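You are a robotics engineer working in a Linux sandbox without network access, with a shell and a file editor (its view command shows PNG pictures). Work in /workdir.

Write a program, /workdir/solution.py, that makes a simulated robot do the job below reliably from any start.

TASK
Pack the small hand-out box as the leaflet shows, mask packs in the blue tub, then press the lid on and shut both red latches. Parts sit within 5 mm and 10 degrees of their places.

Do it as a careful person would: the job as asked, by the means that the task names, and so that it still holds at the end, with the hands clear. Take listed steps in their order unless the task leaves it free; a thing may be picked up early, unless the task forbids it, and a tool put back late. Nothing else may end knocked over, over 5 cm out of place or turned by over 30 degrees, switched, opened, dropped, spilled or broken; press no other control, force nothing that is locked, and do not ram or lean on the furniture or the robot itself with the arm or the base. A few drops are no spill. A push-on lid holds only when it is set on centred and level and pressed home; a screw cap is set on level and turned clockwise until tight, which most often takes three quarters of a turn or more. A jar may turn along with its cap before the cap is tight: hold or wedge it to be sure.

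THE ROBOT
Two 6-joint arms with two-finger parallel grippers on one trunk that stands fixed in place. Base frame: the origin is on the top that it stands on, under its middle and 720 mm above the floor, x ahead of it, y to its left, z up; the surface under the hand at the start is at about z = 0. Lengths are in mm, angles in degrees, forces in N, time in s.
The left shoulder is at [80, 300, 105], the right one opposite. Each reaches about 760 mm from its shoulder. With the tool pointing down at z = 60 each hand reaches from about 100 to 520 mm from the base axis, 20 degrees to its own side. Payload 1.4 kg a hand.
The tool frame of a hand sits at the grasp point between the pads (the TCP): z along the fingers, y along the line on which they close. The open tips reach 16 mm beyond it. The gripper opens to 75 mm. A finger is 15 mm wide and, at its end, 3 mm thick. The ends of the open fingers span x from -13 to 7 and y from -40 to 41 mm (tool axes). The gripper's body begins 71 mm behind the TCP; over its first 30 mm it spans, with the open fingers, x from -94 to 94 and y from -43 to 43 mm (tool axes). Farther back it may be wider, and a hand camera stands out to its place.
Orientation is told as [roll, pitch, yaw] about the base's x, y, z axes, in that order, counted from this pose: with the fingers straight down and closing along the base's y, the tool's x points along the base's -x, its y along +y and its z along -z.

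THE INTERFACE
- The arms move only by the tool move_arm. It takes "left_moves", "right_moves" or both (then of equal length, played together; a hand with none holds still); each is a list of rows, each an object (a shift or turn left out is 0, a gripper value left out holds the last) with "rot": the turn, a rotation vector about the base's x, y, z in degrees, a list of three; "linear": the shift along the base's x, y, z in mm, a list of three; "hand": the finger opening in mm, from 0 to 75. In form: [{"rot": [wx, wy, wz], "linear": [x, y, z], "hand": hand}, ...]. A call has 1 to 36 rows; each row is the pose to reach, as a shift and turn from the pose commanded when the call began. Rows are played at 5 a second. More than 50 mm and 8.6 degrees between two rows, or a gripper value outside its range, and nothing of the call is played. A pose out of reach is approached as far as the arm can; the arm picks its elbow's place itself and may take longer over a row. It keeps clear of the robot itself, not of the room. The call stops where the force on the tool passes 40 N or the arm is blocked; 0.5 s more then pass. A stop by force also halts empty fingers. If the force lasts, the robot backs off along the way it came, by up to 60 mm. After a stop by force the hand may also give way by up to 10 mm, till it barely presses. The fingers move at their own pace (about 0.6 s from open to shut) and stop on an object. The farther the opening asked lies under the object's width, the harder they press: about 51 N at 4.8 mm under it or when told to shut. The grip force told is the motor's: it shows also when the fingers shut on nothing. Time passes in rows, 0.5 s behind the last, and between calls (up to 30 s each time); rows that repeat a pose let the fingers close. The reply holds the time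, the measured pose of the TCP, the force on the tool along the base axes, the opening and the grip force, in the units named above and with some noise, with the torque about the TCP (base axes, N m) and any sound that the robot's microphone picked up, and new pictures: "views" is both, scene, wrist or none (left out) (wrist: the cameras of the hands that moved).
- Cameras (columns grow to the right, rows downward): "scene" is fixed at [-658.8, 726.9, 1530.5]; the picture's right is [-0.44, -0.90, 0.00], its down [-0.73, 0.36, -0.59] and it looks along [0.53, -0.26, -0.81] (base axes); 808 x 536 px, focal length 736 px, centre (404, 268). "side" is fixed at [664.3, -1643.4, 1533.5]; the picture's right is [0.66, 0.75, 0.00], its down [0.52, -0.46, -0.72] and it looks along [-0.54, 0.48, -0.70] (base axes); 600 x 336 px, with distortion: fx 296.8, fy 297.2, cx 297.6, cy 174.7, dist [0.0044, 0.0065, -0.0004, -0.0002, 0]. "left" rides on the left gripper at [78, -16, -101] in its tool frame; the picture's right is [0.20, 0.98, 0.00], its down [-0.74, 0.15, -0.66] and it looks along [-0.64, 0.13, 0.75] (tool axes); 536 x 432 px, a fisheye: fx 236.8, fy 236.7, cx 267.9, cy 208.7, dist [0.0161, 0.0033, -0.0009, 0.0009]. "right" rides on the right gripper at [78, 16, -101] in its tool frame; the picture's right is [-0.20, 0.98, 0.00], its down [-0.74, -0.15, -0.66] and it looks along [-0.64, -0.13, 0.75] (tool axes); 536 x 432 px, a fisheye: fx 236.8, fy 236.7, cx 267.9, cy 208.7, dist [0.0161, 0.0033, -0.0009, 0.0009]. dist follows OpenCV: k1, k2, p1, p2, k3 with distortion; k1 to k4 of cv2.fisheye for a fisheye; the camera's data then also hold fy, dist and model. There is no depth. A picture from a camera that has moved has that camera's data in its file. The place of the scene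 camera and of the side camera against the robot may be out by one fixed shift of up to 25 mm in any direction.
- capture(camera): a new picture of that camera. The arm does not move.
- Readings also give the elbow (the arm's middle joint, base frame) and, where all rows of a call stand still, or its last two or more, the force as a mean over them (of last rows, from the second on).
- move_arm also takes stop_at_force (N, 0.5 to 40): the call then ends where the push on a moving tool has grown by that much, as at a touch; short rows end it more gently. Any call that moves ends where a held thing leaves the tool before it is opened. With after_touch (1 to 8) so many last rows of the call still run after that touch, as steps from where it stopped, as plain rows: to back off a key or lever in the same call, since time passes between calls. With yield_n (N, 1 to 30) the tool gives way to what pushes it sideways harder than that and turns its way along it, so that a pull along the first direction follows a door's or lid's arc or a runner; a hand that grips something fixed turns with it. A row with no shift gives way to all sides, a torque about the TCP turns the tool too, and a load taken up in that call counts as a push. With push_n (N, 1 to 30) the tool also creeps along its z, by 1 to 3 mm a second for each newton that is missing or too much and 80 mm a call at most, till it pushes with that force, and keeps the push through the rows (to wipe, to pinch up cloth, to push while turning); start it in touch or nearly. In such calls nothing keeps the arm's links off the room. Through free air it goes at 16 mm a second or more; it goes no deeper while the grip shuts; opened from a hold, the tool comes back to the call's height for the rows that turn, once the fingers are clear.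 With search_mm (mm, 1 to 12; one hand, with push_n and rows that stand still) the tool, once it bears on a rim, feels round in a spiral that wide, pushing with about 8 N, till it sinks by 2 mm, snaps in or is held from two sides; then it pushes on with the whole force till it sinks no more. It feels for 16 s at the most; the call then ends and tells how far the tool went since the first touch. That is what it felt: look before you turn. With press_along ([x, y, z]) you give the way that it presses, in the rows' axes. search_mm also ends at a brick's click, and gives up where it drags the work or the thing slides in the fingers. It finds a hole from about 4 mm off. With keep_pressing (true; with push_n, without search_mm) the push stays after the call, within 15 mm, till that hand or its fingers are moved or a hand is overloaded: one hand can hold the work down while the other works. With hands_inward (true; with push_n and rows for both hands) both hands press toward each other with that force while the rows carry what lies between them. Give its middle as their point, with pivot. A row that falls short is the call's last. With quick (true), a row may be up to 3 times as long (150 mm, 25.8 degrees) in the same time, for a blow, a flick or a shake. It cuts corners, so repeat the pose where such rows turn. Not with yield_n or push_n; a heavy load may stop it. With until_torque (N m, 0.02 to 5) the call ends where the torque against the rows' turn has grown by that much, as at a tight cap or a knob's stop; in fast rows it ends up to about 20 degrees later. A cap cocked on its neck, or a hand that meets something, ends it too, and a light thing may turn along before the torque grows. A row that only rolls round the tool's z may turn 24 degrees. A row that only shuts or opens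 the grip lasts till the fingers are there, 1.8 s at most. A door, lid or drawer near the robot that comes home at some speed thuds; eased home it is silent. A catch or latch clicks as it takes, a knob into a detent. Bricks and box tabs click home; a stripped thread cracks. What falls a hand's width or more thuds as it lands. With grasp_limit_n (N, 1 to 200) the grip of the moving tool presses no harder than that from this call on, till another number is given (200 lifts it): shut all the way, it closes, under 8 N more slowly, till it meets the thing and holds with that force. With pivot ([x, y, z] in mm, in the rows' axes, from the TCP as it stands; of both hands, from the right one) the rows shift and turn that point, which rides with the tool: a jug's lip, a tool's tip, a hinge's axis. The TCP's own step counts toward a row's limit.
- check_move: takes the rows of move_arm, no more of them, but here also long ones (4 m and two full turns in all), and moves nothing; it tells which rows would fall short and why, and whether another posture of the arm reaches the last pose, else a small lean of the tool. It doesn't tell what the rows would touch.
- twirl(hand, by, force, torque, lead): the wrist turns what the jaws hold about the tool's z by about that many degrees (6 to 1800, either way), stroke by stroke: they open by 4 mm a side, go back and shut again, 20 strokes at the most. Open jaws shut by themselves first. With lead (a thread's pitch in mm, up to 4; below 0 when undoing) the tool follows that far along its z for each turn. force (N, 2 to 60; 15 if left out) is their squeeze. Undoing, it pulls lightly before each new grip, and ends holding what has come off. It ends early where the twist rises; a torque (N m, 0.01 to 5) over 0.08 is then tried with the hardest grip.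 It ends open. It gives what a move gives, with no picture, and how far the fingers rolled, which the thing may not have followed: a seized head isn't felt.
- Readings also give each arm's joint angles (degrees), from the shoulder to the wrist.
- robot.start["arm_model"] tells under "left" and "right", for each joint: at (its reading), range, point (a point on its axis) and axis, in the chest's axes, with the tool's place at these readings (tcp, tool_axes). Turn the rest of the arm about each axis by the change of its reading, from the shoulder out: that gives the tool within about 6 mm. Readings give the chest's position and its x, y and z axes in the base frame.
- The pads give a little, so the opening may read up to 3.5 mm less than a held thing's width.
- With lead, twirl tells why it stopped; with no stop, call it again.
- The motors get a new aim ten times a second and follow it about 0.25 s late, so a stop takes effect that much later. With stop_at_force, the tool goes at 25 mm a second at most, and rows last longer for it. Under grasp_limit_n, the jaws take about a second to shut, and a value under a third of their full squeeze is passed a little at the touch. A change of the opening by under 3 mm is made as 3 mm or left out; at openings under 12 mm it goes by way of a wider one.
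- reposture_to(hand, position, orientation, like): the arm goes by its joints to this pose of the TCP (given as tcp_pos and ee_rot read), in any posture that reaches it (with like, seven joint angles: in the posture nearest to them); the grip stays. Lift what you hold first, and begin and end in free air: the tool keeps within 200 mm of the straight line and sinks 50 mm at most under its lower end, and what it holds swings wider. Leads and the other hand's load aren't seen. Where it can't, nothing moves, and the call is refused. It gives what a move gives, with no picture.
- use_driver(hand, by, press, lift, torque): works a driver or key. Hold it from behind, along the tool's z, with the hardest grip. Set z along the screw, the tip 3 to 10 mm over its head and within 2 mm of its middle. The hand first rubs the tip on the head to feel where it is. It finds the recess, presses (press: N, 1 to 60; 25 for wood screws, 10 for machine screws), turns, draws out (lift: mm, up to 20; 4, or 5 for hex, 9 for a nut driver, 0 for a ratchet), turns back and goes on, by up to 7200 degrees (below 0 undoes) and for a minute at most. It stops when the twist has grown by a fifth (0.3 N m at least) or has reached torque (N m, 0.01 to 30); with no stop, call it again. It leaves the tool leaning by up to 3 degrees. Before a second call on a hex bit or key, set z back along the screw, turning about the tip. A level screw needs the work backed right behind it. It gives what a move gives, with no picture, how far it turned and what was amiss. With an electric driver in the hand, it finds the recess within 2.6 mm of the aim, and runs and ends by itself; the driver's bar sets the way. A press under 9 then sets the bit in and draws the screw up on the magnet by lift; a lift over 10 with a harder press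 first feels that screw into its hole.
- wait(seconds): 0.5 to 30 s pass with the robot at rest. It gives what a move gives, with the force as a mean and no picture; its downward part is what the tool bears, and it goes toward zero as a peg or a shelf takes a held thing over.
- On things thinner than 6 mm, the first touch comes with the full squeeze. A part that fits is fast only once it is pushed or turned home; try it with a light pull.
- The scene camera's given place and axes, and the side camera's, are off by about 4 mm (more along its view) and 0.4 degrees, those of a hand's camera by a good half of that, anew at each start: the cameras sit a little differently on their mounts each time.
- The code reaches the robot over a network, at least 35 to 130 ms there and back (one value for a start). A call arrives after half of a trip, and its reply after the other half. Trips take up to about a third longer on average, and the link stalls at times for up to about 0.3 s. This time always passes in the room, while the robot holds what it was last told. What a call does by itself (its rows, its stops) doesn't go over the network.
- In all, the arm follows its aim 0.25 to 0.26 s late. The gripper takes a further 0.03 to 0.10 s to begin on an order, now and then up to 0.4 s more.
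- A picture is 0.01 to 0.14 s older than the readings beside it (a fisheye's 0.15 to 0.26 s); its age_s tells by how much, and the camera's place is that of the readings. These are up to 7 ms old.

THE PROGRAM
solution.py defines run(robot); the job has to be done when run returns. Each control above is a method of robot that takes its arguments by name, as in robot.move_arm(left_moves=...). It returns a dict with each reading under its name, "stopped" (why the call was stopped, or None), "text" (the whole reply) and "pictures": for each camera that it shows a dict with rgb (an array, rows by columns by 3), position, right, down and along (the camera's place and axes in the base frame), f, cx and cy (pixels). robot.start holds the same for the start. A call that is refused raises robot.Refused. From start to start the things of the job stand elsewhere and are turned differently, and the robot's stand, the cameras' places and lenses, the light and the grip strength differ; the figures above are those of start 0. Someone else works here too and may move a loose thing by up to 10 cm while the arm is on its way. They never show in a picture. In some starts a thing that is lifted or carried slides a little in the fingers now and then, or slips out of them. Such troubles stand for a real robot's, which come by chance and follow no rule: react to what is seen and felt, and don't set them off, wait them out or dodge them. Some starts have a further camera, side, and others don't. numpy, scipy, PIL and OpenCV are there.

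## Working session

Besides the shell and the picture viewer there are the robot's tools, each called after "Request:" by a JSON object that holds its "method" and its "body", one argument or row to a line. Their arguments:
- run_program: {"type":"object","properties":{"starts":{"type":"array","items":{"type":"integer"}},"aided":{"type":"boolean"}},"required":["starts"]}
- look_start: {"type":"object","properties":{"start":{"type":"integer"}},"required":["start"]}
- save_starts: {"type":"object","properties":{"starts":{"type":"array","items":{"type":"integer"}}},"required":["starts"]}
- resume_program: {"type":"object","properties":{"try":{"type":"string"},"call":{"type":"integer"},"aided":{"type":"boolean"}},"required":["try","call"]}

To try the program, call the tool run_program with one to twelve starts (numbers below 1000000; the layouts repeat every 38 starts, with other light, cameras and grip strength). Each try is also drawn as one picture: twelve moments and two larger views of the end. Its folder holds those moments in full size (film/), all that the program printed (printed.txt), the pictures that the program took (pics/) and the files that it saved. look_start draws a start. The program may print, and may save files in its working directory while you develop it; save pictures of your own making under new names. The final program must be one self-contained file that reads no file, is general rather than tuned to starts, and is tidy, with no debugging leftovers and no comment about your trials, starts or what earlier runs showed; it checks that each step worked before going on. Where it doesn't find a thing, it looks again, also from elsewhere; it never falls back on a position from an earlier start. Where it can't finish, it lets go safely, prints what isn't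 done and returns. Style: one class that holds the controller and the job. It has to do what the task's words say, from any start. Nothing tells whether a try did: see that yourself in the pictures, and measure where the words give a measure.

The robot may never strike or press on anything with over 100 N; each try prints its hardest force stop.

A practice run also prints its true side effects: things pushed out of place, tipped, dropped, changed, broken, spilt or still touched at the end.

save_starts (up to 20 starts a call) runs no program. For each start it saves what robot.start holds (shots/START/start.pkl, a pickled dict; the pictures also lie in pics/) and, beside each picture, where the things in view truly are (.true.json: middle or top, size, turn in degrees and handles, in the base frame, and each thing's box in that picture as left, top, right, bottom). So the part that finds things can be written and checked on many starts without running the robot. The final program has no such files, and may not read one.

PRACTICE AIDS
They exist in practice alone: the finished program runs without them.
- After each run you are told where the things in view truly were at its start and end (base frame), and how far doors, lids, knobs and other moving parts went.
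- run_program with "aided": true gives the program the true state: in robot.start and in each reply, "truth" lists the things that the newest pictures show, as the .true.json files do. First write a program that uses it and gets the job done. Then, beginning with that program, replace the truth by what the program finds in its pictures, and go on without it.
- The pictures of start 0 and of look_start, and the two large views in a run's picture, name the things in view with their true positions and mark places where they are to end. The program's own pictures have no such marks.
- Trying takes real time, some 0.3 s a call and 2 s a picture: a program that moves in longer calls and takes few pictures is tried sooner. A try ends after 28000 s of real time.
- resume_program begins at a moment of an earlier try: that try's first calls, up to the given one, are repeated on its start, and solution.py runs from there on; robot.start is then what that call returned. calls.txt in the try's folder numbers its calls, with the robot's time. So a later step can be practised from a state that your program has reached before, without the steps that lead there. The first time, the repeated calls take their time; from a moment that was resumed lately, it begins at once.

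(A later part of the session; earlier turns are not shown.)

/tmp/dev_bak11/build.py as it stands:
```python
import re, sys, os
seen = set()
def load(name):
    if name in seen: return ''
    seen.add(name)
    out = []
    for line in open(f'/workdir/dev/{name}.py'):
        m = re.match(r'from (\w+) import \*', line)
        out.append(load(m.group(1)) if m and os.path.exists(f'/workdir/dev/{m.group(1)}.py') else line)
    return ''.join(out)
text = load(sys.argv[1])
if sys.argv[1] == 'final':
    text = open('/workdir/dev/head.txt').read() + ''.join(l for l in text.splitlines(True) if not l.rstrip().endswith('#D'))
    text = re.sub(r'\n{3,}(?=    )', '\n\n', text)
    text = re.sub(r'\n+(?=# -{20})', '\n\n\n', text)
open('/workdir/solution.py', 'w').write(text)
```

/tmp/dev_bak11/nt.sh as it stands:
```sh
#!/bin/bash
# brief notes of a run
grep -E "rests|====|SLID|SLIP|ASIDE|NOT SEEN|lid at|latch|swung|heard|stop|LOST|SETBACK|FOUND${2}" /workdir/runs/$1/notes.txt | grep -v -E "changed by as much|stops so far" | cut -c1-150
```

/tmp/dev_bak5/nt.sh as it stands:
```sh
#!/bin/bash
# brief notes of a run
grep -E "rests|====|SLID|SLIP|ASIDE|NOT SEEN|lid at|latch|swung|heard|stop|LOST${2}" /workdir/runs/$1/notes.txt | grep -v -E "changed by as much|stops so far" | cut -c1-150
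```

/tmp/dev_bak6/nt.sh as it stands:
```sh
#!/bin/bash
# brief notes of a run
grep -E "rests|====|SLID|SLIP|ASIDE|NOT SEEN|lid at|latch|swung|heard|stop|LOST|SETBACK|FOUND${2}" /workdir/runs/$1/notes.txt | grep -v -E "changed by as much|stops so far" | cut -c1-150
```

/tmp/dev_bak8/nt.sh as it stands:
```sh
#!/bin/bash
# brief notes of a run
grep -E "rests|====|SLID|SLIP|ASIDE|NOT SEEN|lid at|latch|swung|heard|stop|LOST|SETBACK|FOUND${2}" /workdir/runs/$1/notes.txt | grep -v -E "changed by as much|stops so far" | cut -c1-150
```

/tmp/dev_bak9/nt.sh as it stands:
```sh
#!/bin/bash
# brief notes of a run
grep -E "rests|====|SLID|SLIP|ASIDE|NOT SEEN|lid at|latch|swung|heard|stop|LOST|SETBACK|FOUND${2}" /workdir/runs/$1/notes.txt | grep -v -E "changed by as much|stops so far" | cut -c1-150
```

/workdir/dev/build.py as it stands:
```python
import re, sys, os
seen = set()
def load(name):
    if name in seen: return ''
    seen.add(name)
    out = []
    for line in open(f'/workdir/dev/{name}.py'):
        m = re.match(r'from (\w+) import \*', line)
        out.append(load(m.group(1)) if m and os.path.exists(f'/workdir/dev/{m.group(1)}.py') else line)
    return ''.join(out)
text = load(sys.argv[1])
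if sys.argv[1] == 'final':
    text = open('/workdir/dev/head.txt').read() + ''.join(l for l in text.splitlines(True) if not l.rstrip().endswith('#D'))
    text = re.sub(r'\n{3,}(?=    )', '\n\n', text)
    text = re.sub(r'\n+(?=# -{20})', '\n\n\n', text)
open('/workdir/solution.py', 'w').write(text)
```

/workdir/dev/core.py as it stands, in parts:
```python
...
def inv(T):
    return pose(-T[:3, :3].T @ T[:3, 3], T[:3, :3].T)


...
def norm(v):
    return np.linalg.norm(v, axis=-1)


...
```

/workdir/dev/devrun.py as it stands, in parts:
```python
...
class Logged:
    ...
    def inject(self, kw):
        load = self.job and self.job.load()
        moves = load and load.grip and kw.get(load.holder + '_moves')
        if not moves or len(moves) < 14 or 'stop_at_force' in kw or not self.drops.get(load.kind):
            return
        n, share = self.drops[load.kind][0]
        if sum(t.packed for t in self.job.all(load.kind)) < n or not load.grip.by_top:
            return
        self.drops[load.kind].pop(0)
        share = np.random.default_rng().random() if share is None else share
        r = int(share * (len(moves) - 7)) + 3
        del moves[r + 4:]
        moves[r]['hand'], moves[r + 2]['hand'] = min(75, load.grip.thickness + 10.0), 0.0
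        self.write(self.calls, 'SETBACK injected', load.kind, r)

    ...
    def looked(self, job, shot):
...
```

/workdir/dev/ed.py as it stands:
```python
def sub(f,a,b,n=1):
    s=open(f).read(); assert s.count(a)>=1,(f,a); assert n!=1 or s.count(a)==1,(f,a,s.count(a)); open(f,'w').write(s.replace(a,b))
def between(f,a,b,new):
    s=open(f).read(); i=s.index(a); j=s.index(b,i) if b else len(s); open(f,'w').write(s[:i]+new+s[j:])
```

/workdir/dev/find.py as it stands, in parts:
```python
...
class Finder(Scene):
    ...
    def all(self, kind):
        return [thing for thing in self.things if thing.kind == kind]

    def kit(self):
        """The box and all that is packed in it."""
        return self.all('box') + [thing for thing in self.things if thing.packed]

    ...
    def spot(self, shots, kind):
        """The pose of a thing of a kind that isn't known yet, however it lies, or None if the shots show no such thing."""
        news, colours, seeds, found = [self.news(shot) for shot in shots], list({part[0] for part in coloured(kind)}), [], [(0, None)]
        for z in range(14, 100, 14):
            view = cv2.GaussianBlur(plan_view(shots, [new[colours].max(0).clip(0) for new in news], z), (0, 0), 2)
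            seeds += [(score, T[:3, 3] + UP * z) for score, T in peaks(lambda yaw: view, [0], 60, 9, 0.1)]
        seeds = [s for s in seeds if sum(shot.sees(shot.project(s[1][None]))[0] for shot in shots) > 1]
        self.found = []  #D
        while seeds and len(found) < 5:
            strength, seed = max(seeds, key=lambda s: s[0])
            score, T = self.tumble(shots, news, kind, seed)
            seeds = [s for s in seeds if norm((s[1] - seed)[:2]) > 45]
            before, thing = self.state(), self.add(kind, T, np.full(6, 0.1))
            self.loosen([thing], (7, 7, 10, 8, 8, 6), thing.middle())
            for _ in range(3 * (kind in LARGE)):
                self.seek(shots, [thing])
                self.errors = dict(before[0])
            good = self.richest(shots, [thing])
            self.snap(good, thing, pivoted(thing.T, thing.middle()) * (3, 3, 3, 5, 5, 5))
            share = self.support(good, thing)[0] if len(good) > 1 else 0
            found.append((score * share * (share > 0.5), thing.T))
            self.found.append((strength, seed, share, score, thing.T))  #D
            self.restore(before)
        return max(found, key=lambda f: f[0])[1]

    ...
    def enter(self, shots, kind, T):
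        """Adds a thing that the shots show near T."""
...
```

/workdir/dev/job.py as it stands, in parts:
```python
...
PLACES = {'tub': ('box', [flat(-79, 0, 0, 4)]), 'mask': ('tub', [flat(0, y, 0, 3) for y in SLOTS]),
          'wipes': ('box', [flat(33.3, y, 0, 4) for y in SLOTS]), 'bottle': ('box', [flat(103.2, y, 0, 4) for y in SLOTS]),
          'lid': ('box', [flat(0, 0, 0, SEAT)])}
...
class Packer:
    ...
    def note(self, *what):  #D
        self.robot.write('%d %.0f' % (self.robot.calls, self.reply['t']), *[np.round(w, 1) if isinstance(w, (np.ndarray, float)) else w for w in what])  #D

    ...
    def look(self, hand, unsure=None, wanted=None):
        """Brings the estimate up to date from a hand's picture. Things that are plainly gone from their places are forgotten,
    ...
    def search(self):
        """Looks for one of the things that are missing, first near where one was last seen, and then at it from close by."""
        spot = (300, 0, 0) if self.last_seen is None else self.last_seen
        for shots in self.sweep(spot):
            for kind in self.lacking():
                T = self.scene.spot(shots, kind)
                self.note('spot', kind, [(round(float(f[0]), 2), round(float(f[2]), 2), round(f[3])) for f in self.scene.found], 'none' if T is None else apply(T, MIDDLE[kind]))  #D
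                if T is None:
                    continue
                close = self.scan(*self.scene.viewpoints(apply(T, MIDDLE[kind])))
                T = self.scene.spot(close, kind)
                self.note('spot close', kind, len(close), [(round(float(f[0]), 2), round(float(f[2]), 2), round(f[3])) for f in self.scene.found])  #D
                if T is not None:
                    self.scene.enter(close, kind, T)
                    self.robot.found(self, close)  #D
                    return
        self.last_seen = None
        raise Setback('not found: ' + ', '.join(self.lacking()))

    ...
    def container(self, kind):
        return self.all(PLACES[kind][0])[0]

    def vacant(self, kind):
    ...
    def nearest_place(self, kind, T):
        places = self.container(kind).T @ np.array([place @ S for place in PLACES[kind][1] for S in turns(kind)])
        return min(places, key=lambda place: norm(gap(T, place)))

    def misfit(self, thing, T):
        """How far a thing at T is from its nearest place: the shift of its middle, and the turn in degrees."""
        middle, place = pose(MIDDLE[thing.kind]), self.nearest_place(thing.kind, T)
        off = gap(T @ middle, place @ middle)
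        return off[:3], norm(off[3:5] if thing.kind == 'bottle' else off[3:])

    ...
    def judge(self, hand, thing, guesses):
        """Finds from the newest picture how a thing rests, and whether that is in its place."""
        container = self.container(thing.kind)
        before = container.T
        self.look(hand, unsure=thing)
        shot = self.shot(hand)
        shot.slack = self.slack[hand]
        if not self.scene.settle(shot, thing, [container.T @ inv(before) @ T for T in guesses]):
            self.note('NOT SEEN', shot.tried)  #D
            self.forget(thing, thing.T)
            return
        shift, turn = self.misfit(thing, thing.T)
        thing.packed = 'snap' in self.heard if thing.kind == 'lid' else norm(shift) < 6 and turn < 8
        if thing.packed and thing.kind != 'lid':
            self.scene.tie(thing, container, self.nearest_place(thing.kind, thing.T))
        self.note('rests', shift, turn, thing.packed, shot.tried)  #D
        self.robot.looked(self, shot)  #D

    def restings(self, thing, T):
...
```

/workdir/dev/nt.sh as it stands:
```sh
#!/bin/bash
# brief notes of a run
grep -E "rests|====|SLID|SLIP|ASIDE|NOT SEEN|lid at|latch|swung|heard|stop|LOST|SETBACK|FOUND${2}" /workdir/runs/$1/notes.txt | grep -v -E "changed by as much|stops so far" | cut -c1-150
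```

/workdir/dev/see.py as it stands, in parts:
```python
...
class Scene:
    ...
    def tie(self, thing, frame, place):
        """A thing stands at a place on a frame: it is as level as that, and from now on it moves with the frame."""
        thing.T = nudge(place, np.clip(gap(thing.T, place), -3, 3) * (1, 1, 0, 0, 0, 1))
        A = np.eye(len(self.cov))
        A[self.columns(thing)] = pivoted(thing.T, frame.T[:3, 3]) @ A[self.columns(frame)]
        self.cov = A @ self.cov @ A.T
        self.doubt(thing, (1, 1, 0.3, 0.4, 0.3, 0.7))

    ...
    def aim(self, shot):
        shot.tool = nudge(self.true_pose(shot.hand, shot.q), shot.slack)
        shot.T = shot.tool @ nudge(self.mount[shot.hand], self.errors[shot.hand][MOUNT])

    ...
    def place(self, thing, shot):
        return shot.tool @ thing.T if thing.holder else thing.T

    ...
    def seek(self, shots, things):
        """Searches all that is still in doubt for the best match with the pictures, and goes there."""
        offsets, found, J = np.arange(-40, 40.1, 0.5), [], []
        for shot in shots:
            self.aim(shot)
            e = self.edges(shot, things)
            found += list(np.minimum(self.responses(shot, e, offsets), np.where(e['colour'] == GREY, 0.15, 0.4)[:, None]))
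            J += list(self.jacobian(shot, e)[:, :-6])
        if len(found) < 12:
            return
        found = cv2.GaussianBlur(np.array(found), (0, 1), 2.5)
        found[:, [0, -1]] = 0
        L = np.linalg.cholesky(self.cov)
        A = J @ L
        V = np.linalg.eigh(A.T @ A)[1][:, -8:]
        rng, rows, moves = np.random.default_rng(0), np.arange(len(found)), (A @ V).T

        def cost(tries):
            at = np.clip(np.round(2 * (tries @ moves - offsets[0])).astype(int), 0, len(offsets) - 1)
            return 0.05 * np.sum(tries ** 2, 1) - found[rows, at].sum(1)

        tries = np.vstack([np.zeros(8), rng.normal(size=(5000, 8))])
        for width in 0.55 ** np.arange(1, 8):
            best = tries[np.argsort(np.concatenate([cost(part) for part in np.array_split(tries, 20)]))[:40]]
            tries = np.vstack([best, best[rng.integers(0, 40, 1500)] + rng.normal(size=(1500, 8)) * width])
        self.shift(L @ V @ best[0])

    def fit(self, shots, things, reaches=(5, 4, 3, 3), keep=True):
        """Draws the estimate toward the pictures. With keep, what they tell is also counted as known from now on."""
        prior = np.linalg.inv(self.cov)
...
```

```bash
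cd /workdir/dev; cat > e1.py <<'E'
from ed import *
sub('see.py','''        self.shift(L @ V @ best[0])
''','''        self.shift(L @ V @ best[0])
        for shot in shots:
            self.aim(shot)
''')
sub('find.py','''                self.seek(shots, [thing])
                self.errors = dict(before[0])
''','''                self.seek(shots, [thing])
''')
sub('job.py','''                    self.scene.enter(close, kind, T)
''','''                    self.appraise(self.scene.enter(close, kind, T))
''')
sub('job.py','''        shift, turn = self.misfit(thing, thing.T)
        thing.packed = 'snap' in self.heard if thing.kind == 'lid' else norm(shift) < 6 and turn < 8
        if thing.packed and thing.kind != 'lid':
            self.scene.tie(thing, container, self.nearest_place(thing.kind, thing.T))
        self.note('rests', shift, turn, thing.packed, shot.tried)  #D
        self.robot.looked(self, shot)  #D
''','''        self.appraise(thing)
        self.note('   seen', shot.tried)  #D
        self.robot.looked(self, shot)  #D

    def appraise(self, thing):
        """Notes whether a thing rests in its place. The lid does once it has snapped on."""
        if thing.kind == 'lid':
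            thing.packed = 'snap' in self.heard
        elif self.container(thing.kind) in self.scene.kit():
            shift, turn = self.misfit(thing, thing.T)
            thing.packed = norm(shift) < 6 and turn < 8
            self.note('rests', shift, turn, thing.packed)  #D
            if thing.packed:
                self.scene.tie(thing, self.container(thing.kind), self.nearest_place(thing.kind, thing.T))
''')
sub('job.py','''        return self.all(PLACES[kind][0])[0]
''','''        return next(iter(self.all(PLACES[kind][0])), None)
''')
sub('job.py','''        container = self.container(thing.kind)
        before = container.T
        self.look(hand, unsure=thing)''','''        box = self.scene.kit()[0]
        before = box.T
        self.look(hand, unsure=thing)''') if False else None
sub('devrun.py',"share = np.random.default_rng().random() if share is None else share","share = np.random.default_rng().uniform(*share) if isinstance(share, list) else np.random.default_rng().random() if share is None else share")
E
PYTHONPATH=. python3 e1.py; grep -n "container(" job.py; grep -n "heard" job.py; echo '{"minutes":30,"stop":"mask","drops":{"tub":[[0,[0.55,1.0]],[0,[0.2,1.0]]]}}' > conf.json; python3 build.py devrun; sed -n '/def judge/,/def restings/p' job.py
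```

```text
336:    def container(self, kind):
341:        places = [self.container(kind).T @ T for T in PLACES[kind][1]]
347:        places = self.container(kind).T @ np.array([place @ S for place in PLACES[kind][1] for S in turns(kind)])
535:        container = self.container(thing.kind)
552:        elif self.container(thing.kind) in self.scene.kit():
557:                self.scene.tie(thing, self.container(thing.kind), self.nearest_place(thing.kind, thing.T))
567:        if not (self.seat if thing.kind == 'lid' else self.insert)(hand, thing, self.container(thing.kind), place):
652:        frame = self.container(kind) if final else self.all('box')[0] if carry.place[2, 3] > 9 else None
62:        self.parked, self.heard, self.last_seen, self.hindrances = {}, set(), None, 0
111:            self.heard.update(re.findall(r'\w+', ' '.join(re.findall('heard:.*', self.reply['text']))))
126:            self.note('SLIPPED', thing.kind, self.tool(hand)[:3, 3], self.heard)  #D
195:        """Presses down ever harder, and sideways by the share slant, until a sound is heard. rest is the force read in free air.
203:            if sound in self.heard or norm(self.force(hand)) > 33 or start[2, 3] - self.read(hand)[2, 3] > 18:
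496:            self.heard.clear()
504:                if 'snap' in self.heard:
551:            thing.packed = 'snap' in self.heard
699:        self.heard.clear()
712:        if 'click' not in self.heard and (angle or 0) > 68:
723:        return 'click' in self.heard and (angle is None or angle > 62)
    def judge(self, hand, thing, guesses):
        """Finds from the newest picture how a thing rests, and whether that is in its place."""
        container = self.container(thing.kind)
        before = container.T
        self.look(hand, unsure=thing)
        shot = self.shot(hand)
        shot.slack = self.slack[hand]
        if not self.scene.settle(shot, thing, [container.T @ inv(before) @ T for T in guesses]):
            self.note('NOT SEEN', shot.tried)  #D
            self.forget(thing, thing.T)
            return
        self.appraise(thing)
        self.note('   seen', shot.tried)  #D
        self.robot.looked(self, shot)  #D

    def appraise(self, thing):
        """Notes whether a thing rests in its place. The lid does once it has snapped on."""
        if thing.kind == 'lid':
            thing.packed = 'snap' in self.heard
        elif self.container(thing.kind) in self.scene.kit():
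            shift, turn = self.misfit(thing, thing.T)
            thing.packed = norm(shift) < 6 and turn < 8
            self.note('rests', shift, turn, thing.packed)  #D
            if thing.packed:
                self.scene.tie(thing, self.container(thing.kind), self.nearest_place(thing.kind, thing.T))

    def restings(self, thing, T):
```

```bash
cd /workdir/dev; cat > e1.py <<'E'
from ed import *
sub('job.py','''        container = self.container(thing.kind)
        before = container.T
        self.look(hand, unsure=thing)''','''        box = self.scene.kit()[0]
        before = box.T
        self.look(hand, unsure=thing)''')
sub('job.py','[container.T @ inv(before) @ T for T in guesses]','[box.T @ inv(before) @ T for T in guesses]')
E
PYTHONPATH=. python3 e1.py; python3 build.py devrun
```

```text
(no output)
```

Request:
{"method": "run_program", "body": {
  "starts": [173,167,168,169,170,171,174,176]
}}

```text
start 173: the program ran to its end; ended at 148 s after 35 calls; force stops 0; side effects: none; picture: runs/049_start173/film.png
truly, at the start (base frame, mm): hand-out box middle [340.0, 200.0, 38.0], turned -90.0 degrees; mask tub middle [586.0, 233.0, 22.0], turned 53.0 degrees; face mask pack middle [318.0, 402.0, 28.0], turned -6.0 degrees; pocket wipes pack middle [307.0, -314.0, 28.0], turned -15.0 degrees; pocket gel bottle middle [316.0, -174.0, 33.0], turned 138.0 degrees; face mask pack middle [306.0, 767.0, 28.0], turned -56.0 degrees; pocket wipes pack middle [316.0, -90.0, 28.0], turned -116.0 degrees; pocket gel bottle middle [378.0, -185.0, 33.0], turned -37.0 degrees; face mask pack middle [245.0, 542.0, 28.0], turned -7.0 degrees; pocket wipes pack middle [495.0, -162.0, 28.0], turned 70.0 degrees; pocket gel bottle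 middle [442.0, -77.0, 33.0], turned -179.0 degrees; face mask pack middle [384.0, 513.0, 28.0], turned -33.0 degrees; pocket wipes pack middle [182.0, -206.0, 28.0], turned 160.0 degrees; pocket gel bottle middle [402.0, 3.0, 33.0], turned -111.0 degrees; face mask pack middle [359.0, 653.0, 28.0], turned -143.0 degrees; pocket wipes pack middle [172.0, -45.0, 28.0], turned -86.0 degrees
truly, at the end (base frame, mm): hand-out box middle [341.0, 200.0, 38.0], turned -90.0 degrees; mask tub middle [339.0, 280.0, 26.0], turned 90.0 degrees; face mask pack middle [318.0, 402.0, 28.0], turned -6.0 degrees; pocket wipes pack middle [307.0, -314.0, 28.0], turned -15.0 degrees; pocket gel bottle middle [316.0, -174.0, 33.0], turned 138.0 degrees; face mask pack middle [306.0, 767.0, 28.0], turned -56.0 degrees; pocket wipes pack middle [316.0, -90.0, 28.0], turned -116.0 degrees; pocket gel bottle middle [378.0, -185.0, 33.0], turned -37.0 degrees; face mask pack middle [245.0, 542.0, 28.0], turned -7.0 degrees; pocket wipes pack middle [495.0, -162.0, 28.0], turned 70.0 degrees; pocket gel bottle middle [442.0, -77.0, 33.0], turned -179.0 degrees; face mask pack middle [384.0, 513.0, 28.0], turned -33.0 degrees; pocket wipes pack middle [182.0, -206.0, 28.0], turned 160.0 degrees; pocket gel bottle middle [402.0, 3.0, 33.0], turned -111.0 degrees; face mask pack middle [359.0, 653.0, 28.0], turned -143.0 degrees; pocket wipes pack middle [172.0, -45.0, 28.0], turned -86.0 degrees
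Setback: a tub slipped out of the fingers
stop

start 167: the program ran to its end; ended at 185 s after 41 calls; force stops 0; side effects: none; picture: runs/049_start167/film.png
truly, at the start (base frame, mm): hand-out box middle [297.0, 171.0, 38.0], turned -94.0 degrees; mask tub middle [585.0, 365.0, 22.0], turned 94.0 degrees; face mask pack middle [205.0, 659.0, 28.0], turned 15.0 degrees; pocket wipes pack middle [218.0, -106.0, 28.0], turned -140.0 degrees; pocket gel bottle middle [147.0, -239.0, 33.0], turned 61.0 degrees; face mask pack middle [349.0, 447.0, 28.0], turned -8.0 degrees; pocket wipes pack middle [488.0, -2.0, 28.0], turned -127.0 degrees; pocket gel bottle middle [571.0, 165.0, 33.0], turned 147.0 degrees; face mask pack middle [232.0, 402.0, 28.0], turned -44.0 degrees; pocket wipes pack middle [331.0, -163.0, 28.0], turned 8.0 degrees; pocket gel bottle middle [491.0, 138.0, 33.0], turned 81.0 degrees; face mask pack middle [380.0, 391.0, 28.0], turned -8.0 degrees; pocket wipes pack middle [227.0, -357.0, 28.0], turned 174.0 degrees; pocket gel bottle middle [326.0, -97.0, 33.0], turned -84.0 degrees; face mask pack middle [255.0, 573.0, 28.0], turned 121.0 degrees; pocket wipes pack middle [344.0, -337.0, 28.0], turned 32.0 degrees
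truly, at the end (base frame, mm): hand-out box middle [297.0, 171.0, 38.0], turned -94.0 degrees; mask tub middle [305.0, 251.0, 26.0], turned 86.0 degrees; face mask pack middle [205.0, 659.0, 28.0], turned 15.0 degrees; pocket wipes pack middle [218.0, -106.0, 28.0], turned -140.0 degrees; pocket gel bottle middle [147.0, -239.0, 33.0], turned 61.0 degrees; face mask pack middle [349.0, 447.0, 28.0], turned -8.0 degrees; pocket wipes pack middle [488.0, -2.0, 28.0], turned -127.0 degrees; pocket gel bottle middle [571.0, 165.0, 33.0], turned 147.0 degrees; face mask pack middle [232.0, 402.0, 28.0], turned -44.0 degrees; pocket wipes pack middle [331.0, -163.0, 28.0], turned 8.0 degrees; pocket gel bottle middle [491.0, 138.0, 33.0], turned 81.0 degrees; face mask pack middle [380.0, 391.0, 28.0], turned -8.0 degrees; pocket wipes pack middle [227.0, -357.0, 28.0], turned 174.0 degrees; pocket gel bottle middle [326.0, -97.0, 33.0], turned -84.0 degrees; face mask pack middle [255.0, 573.0, 28.0], turned 121.0 degrees; pocket wipes pack middle [344.0, -337.0, 28.0], turned 32.0 degrees
Setback: the tub is not where it was
Setback: a tub slipped out of the fingers
stop

start 168: the program ran to its end; ended at 213 s after 48 calls; force stops 0; side effects: none; picture: runs/049_start168/film.png
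truly, at the start (base frame, mm): hand-out box middle [316.0, 125.0, 38.0], turned -104.0 degrees; mask tub middle [569.0, 137.0, 22.0], turned 178.0 degrees; face mask pack middle [358.0, 344.0, 28.0], turned -3.0 degrees; pocket wipes pack middle [453.0, -180.0, 28.0], turned -70.0 degrees; pocket gel bottle middle [535.0, -34.0, 33.0], turned -101.0 degrees; face mask pack middle [408.0, 469.0, 28.0], turned 69.0 degrees; pocket wipes pack middle [343.0, -185.0, 28.0], turned 15.0 degrees; pocket gel bottle middle [520.0, -224.0, 33.0], turned 117.0 degrees; face mask pack middle [139.0, 416.0, 28.0], turned -48.0 degrees; pocket wipes pack middle [498.0, -97.0, 28.0], turned -3.0 degrees; pocket gel bottle middle [536.0, -366.0, 33.0], turned -76.0 degrees; face mask pack middle [378.0, 623.0, 28.0], turned 30.0 degrees; pocket wipes pack middle [432.0, -295.0, 28.0], turned -20.0 degrees; pocket gel bottle middle [164.0, -116.0, 33.0], turned 70.0 degrees; face mask pack middle [267.0, 443.0, 28.0], turned 28.0 degrees; pocket wipes pack middle [265.0, -337.0, 28.0], turned -54.0 degrees
truly, at the end (base frame, mm): hand-out box middle [316.0, 126.0, 38.0], turned -104.0 degrees; mask tub middle [334.0, 205.0, 26.0], turned -104.0 degrees; face mask pack middle [358.0, 344.0, 28.0], turned -3.0 degrees; pocket wipes pack middle [453.0, -180.0, 28.0], turned -70.0 degrees; pocket gel bottle middle [535.0, -34.0, 33.0], turned -101.0 degrees; face mask pack middle [408.0, 469.0, 28.0], turned 69.0 degrees; pocket wipes pack middle [343.0, -185.0, 28.0], turned 15.0 degrees; pocket gel bottle middle [520.0, -224.0, 33.0], turned 117.0 degrees; face mask pack middle [139.0, 416.0, 28.0], turned -48.0 degrees; pocket wipes pack middle [498.0, -97.0, 28.0], turned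 -3.0 degrees; pocket gel bottle middle [536.0, -366.0, 33.0], turned -76.0 degrees; face mask pack middle [378.0, 623.0, 28.0], turned 30.0 degrees; pocket wipes pack middle [432.0, -295.0, 28.0], turned -20.0 degrees; pocket gel bottle middle [164.0, -116.0, 33.0], turned 70.0 degrees; face mask pack middle [267.0, 443.0, 28.0], turned 28.0 degrees; pocket wipes pack middle [265.0, -337.0, 28.0], turned -54.0 degrees
Setback: a tub slipped out of the fingers
Setback: a tub slipped out of the fingers
stop

start 169: the program ran to its end; ended at 509 s after 94 calls; force stops 0; side effects: none; picture: runs/049_start169/film.png
truly, at the start (base frame, mm): hand-out box middle [334.0, -9.0, 38.0], turned -99.0 degrees; mask tub middle [602.0, 55.0, 22.0], turned -121.0 degrees; face mask pack middle [357.0, 246.0, 28.0], turned 108.0 degrees; pocket wipes pack middle [237.0, -522.0, 28.0], turned -164.0 degrees; pocket gel bottle middle [543.0, -77.0, 33.0], turned 162.0 degrees; face mask pack middle [190.0, 219.0, 28.0], turned -6.0 degrees; pocket wipes pack middle [410.0, -298.0, 28.0], turned 32.0 degrees; pocket gel bottle middle [520.0, -199.0, 33.0], turned -159.0 degrees; face mask pack middle [340.0, 386.0, 28.0], turned 170.0 degrees; pocket wipes pack middle [514.0, -384.0, 28.0], turned -118.0 degrees; pocket gel bottle middle [377.0, -222.0, 33.0], turned 22.0 degrees; face mask pack middle [367.0, 475.0, 28.0], turned -108.0 degrees; pocket wipes pack middle [301.0, -413.0, 28.0], turned -177.0 degrees; pocket gel bottle middle [246.0, -310.0, 33.0], turned 151.0 degrees; face mask pack middle [205.0, 487.0, 28.0], turned 148.0 degrees; pocket wipes pack middle [443.0, -510.0, 28.0], turned 85.0 degrees
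truly, at the end (base frame, mm): hand-out box middle [333.0, -9.0, 38.0], turned -99.0 degrees; mask tub middle [345.0, 74.0, 26.0], turned -99.0 degrees; face mask pack middle [357.0, 246.0, 28.0], turned 108.0 degrees; pocket wipes pack middle [237.0, -522.0, 28.0], turned -164.0 degrees; pocket gel bottle middle [543.0, -77.0, 33.0], turned 162.0 degrees; face mask pack middle [190.0, 219.0, 28.0], turned -6.0 degrees; pocket wipes pack middle [410.0, -298.0, 28.0], turned 32.0 degrees; pocket gel bottle middle [520.0, -199.0, 33.0], turned -159.0 degrees; face mask pack middle [340.0, 386.0, 28.0], turned 170.0 degrees; pocket wipes pack middle [514.0, -384.0, 28.0], turned -118.0 degrees; pocket gel bottle middle [377.0, -222.0, 33.0], turned 22.0 degrees; face mask pack middle [367.0, 475.0, 28.0], turned -108.0 degrees; pocket wipes pack middle [301.0, -413.0, 28.0], turned -177.0 degrees; pocket gel bottle middle [246.0, -310.0, 33.0], turned 151.0 degrees; face mask pack middle [205.0, 487.0, 28.0], turned 148.0 degrees; pocket wipes pack middle [443.0, -510.0, 28.0], turned 85.0 degrees
Setback: a tub slipped out of the fingers
Setback: the box is not where it was
Setback: a tub slipped out of the fingers
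stop

start 170: the program ran to its end; ended at 367 s after 87 calls; force stops 0; side effects: none; picture: runs/049_start170/film.png
truly, at the start (base frame, mm): hand-out box middle [280.0, -106.0, 38.0], turned 178.0 degrees; mask tub middle [642.0, -19.0, 22.0], turned 173.0 degrees; face mask pack middle [351.0, 76.0, 28.0], turned 20.0 degrees; pocket wipes pack middle [385.0, -373.0, 28.0], turned 169.0 degrees; pocket gel bottle middle [307.0, -284.0, 33.0], turned -13.0 degrees; face mask pack middle [277.0, 199.0, 28.0], turned 5.0 degrees; pocket wipes pack middle [126.0, -485.0, 28.0], turned -131.0 degrees; pocket gel bottle middle [509.0, -292.0, 33.0], turned -56.0 degrees; face mask pack middle [338.0, 243.0, 28.0], turned 0.0 degrees; pocket wipes pack middle [513.0, -180.0, 28.0], turned 79.0 degrees; pocket gel bottle middle [538.0, -499.0, 33.0], turned -89.0 degrees; face mask pack middle [343.0, 292.0, 28.0], turned -3.0 degrees; pocket wipes pack middle [221.0, -342.0, 28.0], turned -94.0 degrees; pocket gel bottle middle [518.0, -618.0, 33.0], turned -114.0 degrees; face mask pack middle [208.0, 311.0, 28.0], turned -173.0 degrees; pocket wipes pack middle [420.0, -613.0, 28.0], turned 54.0 degrees
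truly, at the end (base frame, mm): hand-out box middle [280.0, -107.0, 38.0], turned 178.0 degrees; mask tub middle [348.0, -112.0, 39.0], turned 178.0 degrees; face mask pack middle [351.0, 76.0, 28.0], turned 20.0 degrees; pocket wipes pack middle [385.0, -373.0, 28.0], turned 169.0 degrees; pocket gel bottle middle [307.0, -284.0, 33.0], turned -13.0 degrees; face mask pack middle [277.0, 199.0, 28.0], turned 5.0 degrees; pocket wipes pack middle [126.0, -485.0, 28.0], turned -131.0 degrees; pocket gel bottle middle [509.0, -292.0, 33.0], turned -56.0 degrees; face mask pack middle [338.0, 243.0, 28.0], turned 0.0 degrees; pocket wipes pack middle [513.0, -180.0, 28.0], turned 79.0 degrees; pocket gel bottle middle [538.0, -499.0, 33.0], turned -89.0 degrees; face mask pack middle [343.0, 292.0, 28.0], turned -3.0 degrees; pocket wipes pack middle [221.0, -342.0, 28.0], turned -94.0 degrees; pocket gel bottle middle [518.0, -618.0, 33.0], turned -114.0 degrees; face mask pack middle [208.0, 311.0, 28.0], turned -173.0 degrees; pocket wipes pack middle [420.0, -613.0, 28.0], turned 54.0 degrees
Setback: a tub slipped out of the fingers
Setback: a tub is out of reach
Setback: a tub is out of reach
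Setback: a tub is out of reach
Setback: a tub is out of reach
Setback: a tub is out of reach
Setback: a tub is out of reach
Setback: a tub is out of reach
Setback: a tub is out of reach
Setback: a tub is out of reach
Setback: a tub is out of reach
Setback: a tub is out of reach
Setback: a tub is out of reach
Setback: a tub is out of reach
Not done: tub, mask, mask, mask, mask, mask, wipes, wipes, wipes, wipes, wipes, bottle, bottle, bottle, bottle, bottle, lid, latch, latch

start 171: the program ran to its end; ended at 384 s after 89 calls; force stops 0; side effects: none; picture: runs/049_start171/film.png
truly, at the start (base frame, mm): hand-out box middle [264.0, 137.0, 38.0], turned -95.0 degrees; mask tub middle [565.0, 207.0, 22.0], turned 86.0 degrees; face mask pack middle [105.0, 438.0, 28.0], turned -69.0 degrees; pocket wipes pack middle [390.0, -119.0, 28.0], turned 109.0 degrees; pocket gel bottle middle [465.0, -14.0, 33.0], turned -8.0 degrees; face mask pack middle [326.0, 356.0, 28.0], turned 14.0 degrees; pocket wipes pack middle [260.0, -161.0, 28.0], turned -93.0 degrees; pocket gel bottle middle [433.0, 115.0, 33.0], turned 16.0 degrees; face mask pack middle [328.0, 425.0, 28.0], turned 25.0 degrees; pocket wipes pack middle [378.0, -267.0, 28.0], turned 106.0 degrees; pocket gel bottle middle [458.0, -221.0, 33.0], turned -42.0 degrees; face mask pack middle [401.0, 690.0, 28.0], turned -1.0 degrees; pocket wipes pack middle [322.0, -423.0, 28.0], turned -143.0 degrees; pocket gel bottle middle [449.0, -373.0, 33.0], turned 87.0 degrees; face mask pack middle [316.0, 542.0, 28.0], turned 40.0 degrees; pocket wipes pack middle [200.0, -321.0, 28.0], turned 115.0 degrees
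truly, at the end (base frame, mm): hand-out box middle [264.0, 138.0, 38.0], turned -95.0 degrees; mask tub middle [272.0, 216.0, 38.0], turned 85.0 degrees; face mask pack middle [105.0, 438.0, 28.0], turned -69.0 degrees; pocket wipes pack middle [390.0, -119.0, 28.0], turned 109.0 degrees; pocket gel bottle middle [465.0, -14.0, 33.0], turned -8.0 degrees; face mask pack middle [326.0, 356.0, 28.0], turned 14.0 degrees; pocket wipes pack middle [260.0, -161.0, 28.0], turned -93.0 degrees; pocket gel bottle middle [433.0, 115.0, 33.0], turned 16.0 degrees; face mask pack middle [328.0, 425.0, 28.0], turned 25.0 degrees; pocket wipes pack middle [378.0, -267.0, 28.0], turned 106.0 degrees; pocket gel bottle middle [458.0, -221.0, 33.0], turned -42.0 degrees; face mask pack middle [401.0, 690.0, 28.0], turned -1.0 degrees; pocket wipes pack middle [322.0, -423.0, 28.0], turned -143.0 degrees; pocket gel bottle middle [449.0, -373.0, 33.0], turned 87.0 degrees; face mask pack middle [316.0, 542.0, 28.0], turned 40.0 degrees; pocket wipes pack middle [200.0, -321.0, 28.0], turned 115.0 degrees
Setback: a tub slipped out of the fingers
Setback: a tub slipped out of the fingers
Setback: a tub is out of reach
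Setback: a tub is out of reach
Setback: a tub is out of reach
Setback: a tub is out of reach
Setback: a tub is out of reach
Setback: a tub is out of reach
Setback: a tub is out of reach
Setback: a tub is out of reach
Setback: a tub is out of reach
Setback: a tub is out of reach
Setback: a tub is out of reach
Not done: tub, mask, mask, mask, mask, mask, wipes, wipes, wipes, wipes, wipes, bottle, bottle, bottle, bottle, bottle, lid, latch, latch

start 174: the program ran to its end; ended at 257 s after 55 calls; force stops 0; side effects: none; picture: runs/049_start174/film.png
truly, at the start (base frame, mm): hand-out box middle [247.0, -26.0, 38.0], turned 4.0 degrees; mask tub middle [618.0, 46.0, 22.0], turned -68.0 degrees; face mask pack middle [285.0, 261.0, 28.0], turned -25.0 degrees; pocket wipes pack middle [261.0, -225.0, 28.0], turned -81.0 degrees; pocket gel bottle middle [536.0, -152.0, 33.0], turned 143.0 degrees; face mask pack middle [290.0, 164.0, 28.0], turned 7.0 degrees; pocket wipes pack middle [414.0, -171.0, 28.0], turned 0.0 degrees; pocket gel bottle middle [499.0, -253.0, 33.0], turned 112.0 degrees; face mask pack middle [261.0, 341.0, 28.0], turned -11.0 degrees; pocket wipes pack middle [259.0, -520.0, 28.0], turned 177.0 degrees; pocket gel bottle middle [462.0, -94.0, 33.0], turned 29.0 degrees; face mask pack middle [349.0, 402.0, 28.0], turned 10.0 degrees; pocket wipes pack middle [428.0, -324.0, 28.0], turned 173.0 degrees; pocket gel bottle middle [381.0, -556.0, 33.0], turned 125.0 degrees; face mask pack middle [285.0, 522.0, 28.0], turned 131.0 degrees; pocket wipes pack middle [299.0, -394.0, 28.0], turned -16.0 degrees
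truly, at the end (base frame, mm): hand-out box middle [247.0, -26.0, 38.0], turned 4.0 degrees; mask tub middle [168.0, -33.0, 26.0], turned 4.0 degrees; face mask pack middle [285.0, 261.0, 28.0], turned -25.0 degrees; pocket wipes pack middle [261.0, -225.0, 28.0], turned -81.0 degrees; pocket gel bottle middle [536.0, -152.0, 33.0], turned 143.0 degrees; face mask pack middle [290.0, 164.0, 28.0], turned 7.0 degrees; pocket wipes pack middle [414.0, -171.0, 28.0], turned 0.0 degrees; pocket gel bottle middle [499.0, -253.0, 33.0], turned 112.0 degrees; face mask pack middle [261.0, 341.0, 28.0], turned -11.0 degrees; pocket wipes pack middle [259.0, -520.0, 28.0], turned 177.0 degrees; pocket gel bottle middle [462.0, -94.0, 33.0], turned 29.0 degrees; face mask pack middle [349.0, 402.0, 28.0], turned 10.0 degrees; pocket wipes pack middle [428.0, -324.0, 28.0], turned 173.0 degrees; pocket gel bottle middle [381.0, -556.0, 33.0], turned 125.0 degrees; face mask pack middle [285.0, 522.0, 28.0], turned 131.0 degrees; pocket wipes pack middle [299.0, -394.0, 28.0], turned -16.0 degrees
Setback: the tub is not where it was
Setback: a tub slipped out of the fingers
Setback: a tub slipped out of the fingers
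stop

start 176: the program ran to its end; ended at 268 s after 63 calls; force stops 0; side effects: none; picture: runs/049_start176/film.png
truly, at the start (base frame, mm): hand-out box middle [277.0, 54.0, 38.0], turned -9.0 degrees; mask tub middle [602.0, 156.0, 22.0], turned -168.0 degrees; face mask pack middle [256.0, 272.0, 28.0], turned 169.0 degrees; pocket wipes pack middle [520.0, -31.0, 28.0], turned -30.0 degrees; pocket gel bottle middle [221.0, -119.0, 33.0], turned -69.0 degrees; face mask pack middle [330.0, 593.0, 28.0], turned -41.0 degrees; pocket wipes pack middle [499.0, -356.0, 28.0], turned 2.0 degrees; pocket gel bottle middle [449.0, -214.0, 33.0], turned -154.0 degrees; face mask pack middle [273.0, 358.0, 28.0], turned 25.0 degrees; pocket wipes pack middle [423.0, -461.0, 28.0], turned 165.0 degrees; pocket gel bottle middle [526.0, -221.0, 33.0], turned -14.0 degrees; face mask pack middle [167.0, 466.0, 28.0], turned -81.0 degrees; pocket wipes pack middle [322.0, -256.0, 28.0], turned 154.0 degrees; pocket gel bottle middle [245.0, -180.0, 33.0], turned -37.0 degrees; face mask pack middle [312.0, 500.0, 28.0], turned 36.0 degrees; pocket wipes pack middle [367.0, -337.0, 28.0], turned -170.0 degrees
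truly, at the end (base frame, mm): hand-out box middle [277.0, 54.0, 38.0], turned -9.0 degrees; mask tub middle [199.0, 70.0, 26.0], turned -8.0 degrees; face mask pack middle [256.0, 272.0, 28.0], turned 169.0 degrees; pocket wipes pack middle [520.0, -31.0, 28.0], turned -30.0 degrees; pocket gel bottle middle [221.0, -119.0, 33.0], turned -69.0 degrees; pocket wipes pack middle [499.0, -356.0, 28.0], turned 2.0 degrees; pocket gel bottle middle [449.0, -214.0, 33.0], turned -154.0 degrees; face mask pack middle [273.0, 358.0, 28.0], turned 25.0 degrees; pocket wipes pack middle [423.0, -461.0, 28.0], turned 165.0 degrees; pocket gel bottle middle [526.0, -221.0, 33.0], turned -14.0 degrees; pocket wipes pack middle [322.0, -256.0, 28.0], turned 154.0 degrees; pocket gel bottle middle [245.0, -180.0, 33.0], turned -37.0 degrees; face mask pack middle [312.0, 500.0, 28.0], turned 36.0 degrees; pocket wipes pack middle [367.0, -337.0, 28.0], turned -170.0 degrees; pocket gel bottle middle [515.0, -119.0, 33.0], turned 83.0 degrees; hand-out box lid middle [592.0, 453.0, 22.0], turned -81.0 degrees
Setback: a tub slipped out of the fingers
Setback: a tub slipped out of the fingers
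stop
```

```bash
cd /workdir/dev; for s in 170 171 169; do echo == $s; bash nt.sh 049_start$s "|spot" | head -32 | cut -c1-170; done
```

```text
== 170
19 66 ==== tub right 13.6 lean 32 at [54. 72. 37.] [645.  -17.7] -> [-79.   0.   4.] 
25 SETBACK injected tub 19
26 109 SLIPPED tub [ 303.7 -177.7  132. ] set()
26 109 SETBACK a tub slipped out of the fingers 
30 122 spot tub [(0.73, 0.79, 17816), (0.73, 0.82, 17926), (0.73, 0.8, 17943), (0.73, 0.81, 17968)] [ 346.4 -111.2   40.3]
35 148 spot close tub 3 [(0.74, 0.75, 80337), (0.74, 0.76, 80655), (0.74, 0.76, 79885), (0.73, 0.75, 81187)]
35 148 rests [-10.4  -2.3  15.1] 14.6 False
35 FOUND tub [ 351.  -111.6   41.3] [0.25, 0.0, 0.97] 178 []
39 171 SETBACK a tub is out of reach 
42 182 SETBACK a tub is out of reach 
46 199 SETBACK a tub is out of reach 
50 215 SETBACK a tub is out of reach 
54 232 SETBACK a tub is out of reach 
58 248 SETBACK a tub is out of reach 
62 264 SETBACK a tub is out of reach 
66 281 SETBACK a tub is out of reach 
70 297 SETBACK a tub is out of reach 
74 314 SETBACK a tub is out of reach 
78 330 SETBACK a tub is out of reach 
82 346 SETBACK a tub is out of reach 
86 363 SETBACK a tub is out of reach 
== 171
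19 66 ==== tub left 7.5 lean 0 at [ 54. -72.  37.] [570.3 208.5] -> [-79.  -0.   4.] 
25 SETBACK injected tub 11
26 103 SLIPPED tub [190.3 177.1 134.2] set()
26 103 SETBACK a tub slipped out of the fingers 
29 116 spot tub [(0.71, 0.84, 15593), (0.71, 0.93, 14327), (0.69, 0.92, 16500), (0.61, 0.93, 12268)] [305.1 211.3  76.2]
33 141 spot close tub 3 [(0.74, 0.85, 88377), (0.73, 0.84, 88500), (0.7, 0.84, 89276), (0.69, 0.85, 90150)]
33 141 rests [31.3 -7.3 52.2] 19.6 False
33 FOUND tub [305.5 211.5  78.4] [-0.03, -0.31, 0.95] 93 []
33 141 ==== tub left 5.6 lean 0 at [54.  0. 37.] [312.2 211.2] -> [-79.   0.   4.] 
38 SETBACK injected tub 7
39 164 SLIPPED tub [268.5 166.8 136.8] set()
39 164 SETBACK a tub slipped out of the fingers 
42 178 spot tub [(0.73, 0.42, 24611), (0.73, 0.4, 25865), (0.73, 0.4, 22887), (0.68, 0.92, 22054)] [275.8 218.1  39.3]
46 203 spot close tub 3 [(0.72, 0.92, 62047), (0.69, 0.93, 62092), (0.68, 0.92, 61405), (0.68, 0.92, 61596)]
46 203 rests [ 1.5  0.1 13. ] 13.3 False
46 FOUND tub [276.  219.1  39.1] [-0.23, 0.0, 0.97] 85 []
49 224 SETBACK a tub is out of reach 
52 235 SETBACK a tub is out of reach 
56 251 SETBACK a tub is out of reach 
60 268 SETBACK a tub is out of reach 
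64 284 SETBACK a tub is out of reach 
68 300 SETBACK a tub is out of reach 
72 316 SETBACK a tub is out of reach 
76 332 SETBACK a tub is out of reach 
80 348 SETBACK a tub is out of reach 
84 365 SETBACK a tub is out of reach 
88 381 SETBACK a tub is out of reach 
== 169
19 67 ==== tub left 7.9 lean 12 at [ 0. 93. 37.] [603.1  57.4] -> [14.   0.  28.2] 
26 SETBACK injected tub 15
27 109 SLIPPED tub [355.9  67.  133.1] set()
27 109 SETBACK a tub slipped out of the fingers 
29 117 spot tub [(0.73, 0.94, 31747), (0.73, 0.95, 31271), (0.68, 0.93, 31685), (0.66, 0.95, 31544)] [257.5  49.3  98.5]
30 128 look [ 0.   0.  -0.1 -0.  -0.   0. ] bo0.19/278 LOST
30 128 SETBACK the box is not where it was 
34 149 spot tub [(0.73, 0.95, 31377), (0.72, 0.95, 30764), (0.68, 0.93, 31384), (0.63, 0.95, 30188)] [257.8  49.8  98.6]
35 160 look [-0.   0.  -0.1 -0.  -0.   0. ] bo0.18/264 LOST
37 171 spot close tub 3 [(0.74, 0.74, 87210), (0.73, 0.8, 79089), (0.73, 0.36, 83791), (0.71, 0.79, 86563)]
37 171 rests [-89.3 -17.7  72.6] 77.9 False
37 FOUND tub [257.3  51.1  98.4] [0.03, 0.01, 1.0] 3 []
37 171 ==== tub left 4.8 lean 0 at [54.  0. 37.] [257.8  51.3] -> [-79.   0.   4.] 
42 SETBACK injected tub 8
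43 197 SLIPPED tub [337.4  16.4 146.6] set()
43 197 SETBACK a tub slipped out of the fingers 
45 205 spot tub [(0.74, 0.92, 19161), (0.73, 0.92, 19051), (0.73, 0.92, 19137), (0.65, 0.91, 19092)] [321.5  50.5  78.8]
48 225 spot close tub 3 [(0.74, 0.22, 103991), (0.74, 0.21, 103822), (0.74, 0.24, 104163), (0.74, 0.21, 102681)]
49 234 spot tub [(0.74, 0.9, 30912), (0.74, 0.91, 30928), (0.73, 0.92, 31072), (0.73, 0.91, 30930)] [323.3  50.3  78.4]
52 256 spot close tub 3 [(0.74, 0.26, 101379), (0.74, 0.2, 101013), (0.74, 0.27, 99668), (0.74, 0.25, 95955)]
54 270 spot tub [(0.74, 0.86, 41146), (0.74, 0.87, 41404), (0.74, 0.86, 41208), (0.74, 0.86, 41352)] [322.7  50.4  78.2]
58 297 spot close tub 3 [(0.74, 0.23, 102268), (0.74, 0.23, 104430), (0.74, 0.2, 102425), (0.74, 0.21, 98158)]
59 306 spot tub [(0.74, 0.88, 38704), (0.74, 0.88, 38846), (0.74, 0.89, 38748), (0.74, 0.88, 38689)] [322.5  50.2  78.6]
62 330 spot close tub 3 [(0.74, 0.23, 101218), (0.74, 0.19, 100394), (0.74, 0.21, 100738), (0.74, 0.27, 98764)]
64 346 spot tub [(0.74, 0.93, 35993), (0.74, 0.94, 36030), (0.74, 0.94, 36022), (0.72, 0.94, 36124)] [322.9  51.1  77.4]
68 373 spot close tub 3 [(0.74, 0.23, 101872), (0.74, 0.21, 102444), (0.74, 0.21, 103021), (0.74, 0.2, 101550)]
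70 387 spot tub [(0.73, 0.94, 27833), (0.73, 0.95, 27778), (0.73, 0.95, 27691), (0.73, 0.95, 27684)] [323.1  49.7  77.8]
74 413 spot close tub 3 [(0.74, 0.22, 102546), (0.74, 0.21, 102340), (0.74, 0.21, 101912), (0.74, 0.23, 102993)]
76 430 spot tub [(0.73, 0.95, 19735), (0.73, 0.94, 19625), (0.72, 0.94, 19580), (0.72, 0.94, 19615)] [323.   50.   77.3]
80 458 spot close tub 3 [(0.74, 0.25, 102635), (0.74, 0.19, 101908), (0.74, 0.23, 102584), (0.74, 0.7, 98003)]
80 458 rests [-23.9 -18.4  53.1] 39.0 False
80 FOUND tub [322.1  50.6  78.9] [-0.01, 0.31, 0.95] 46 []
```

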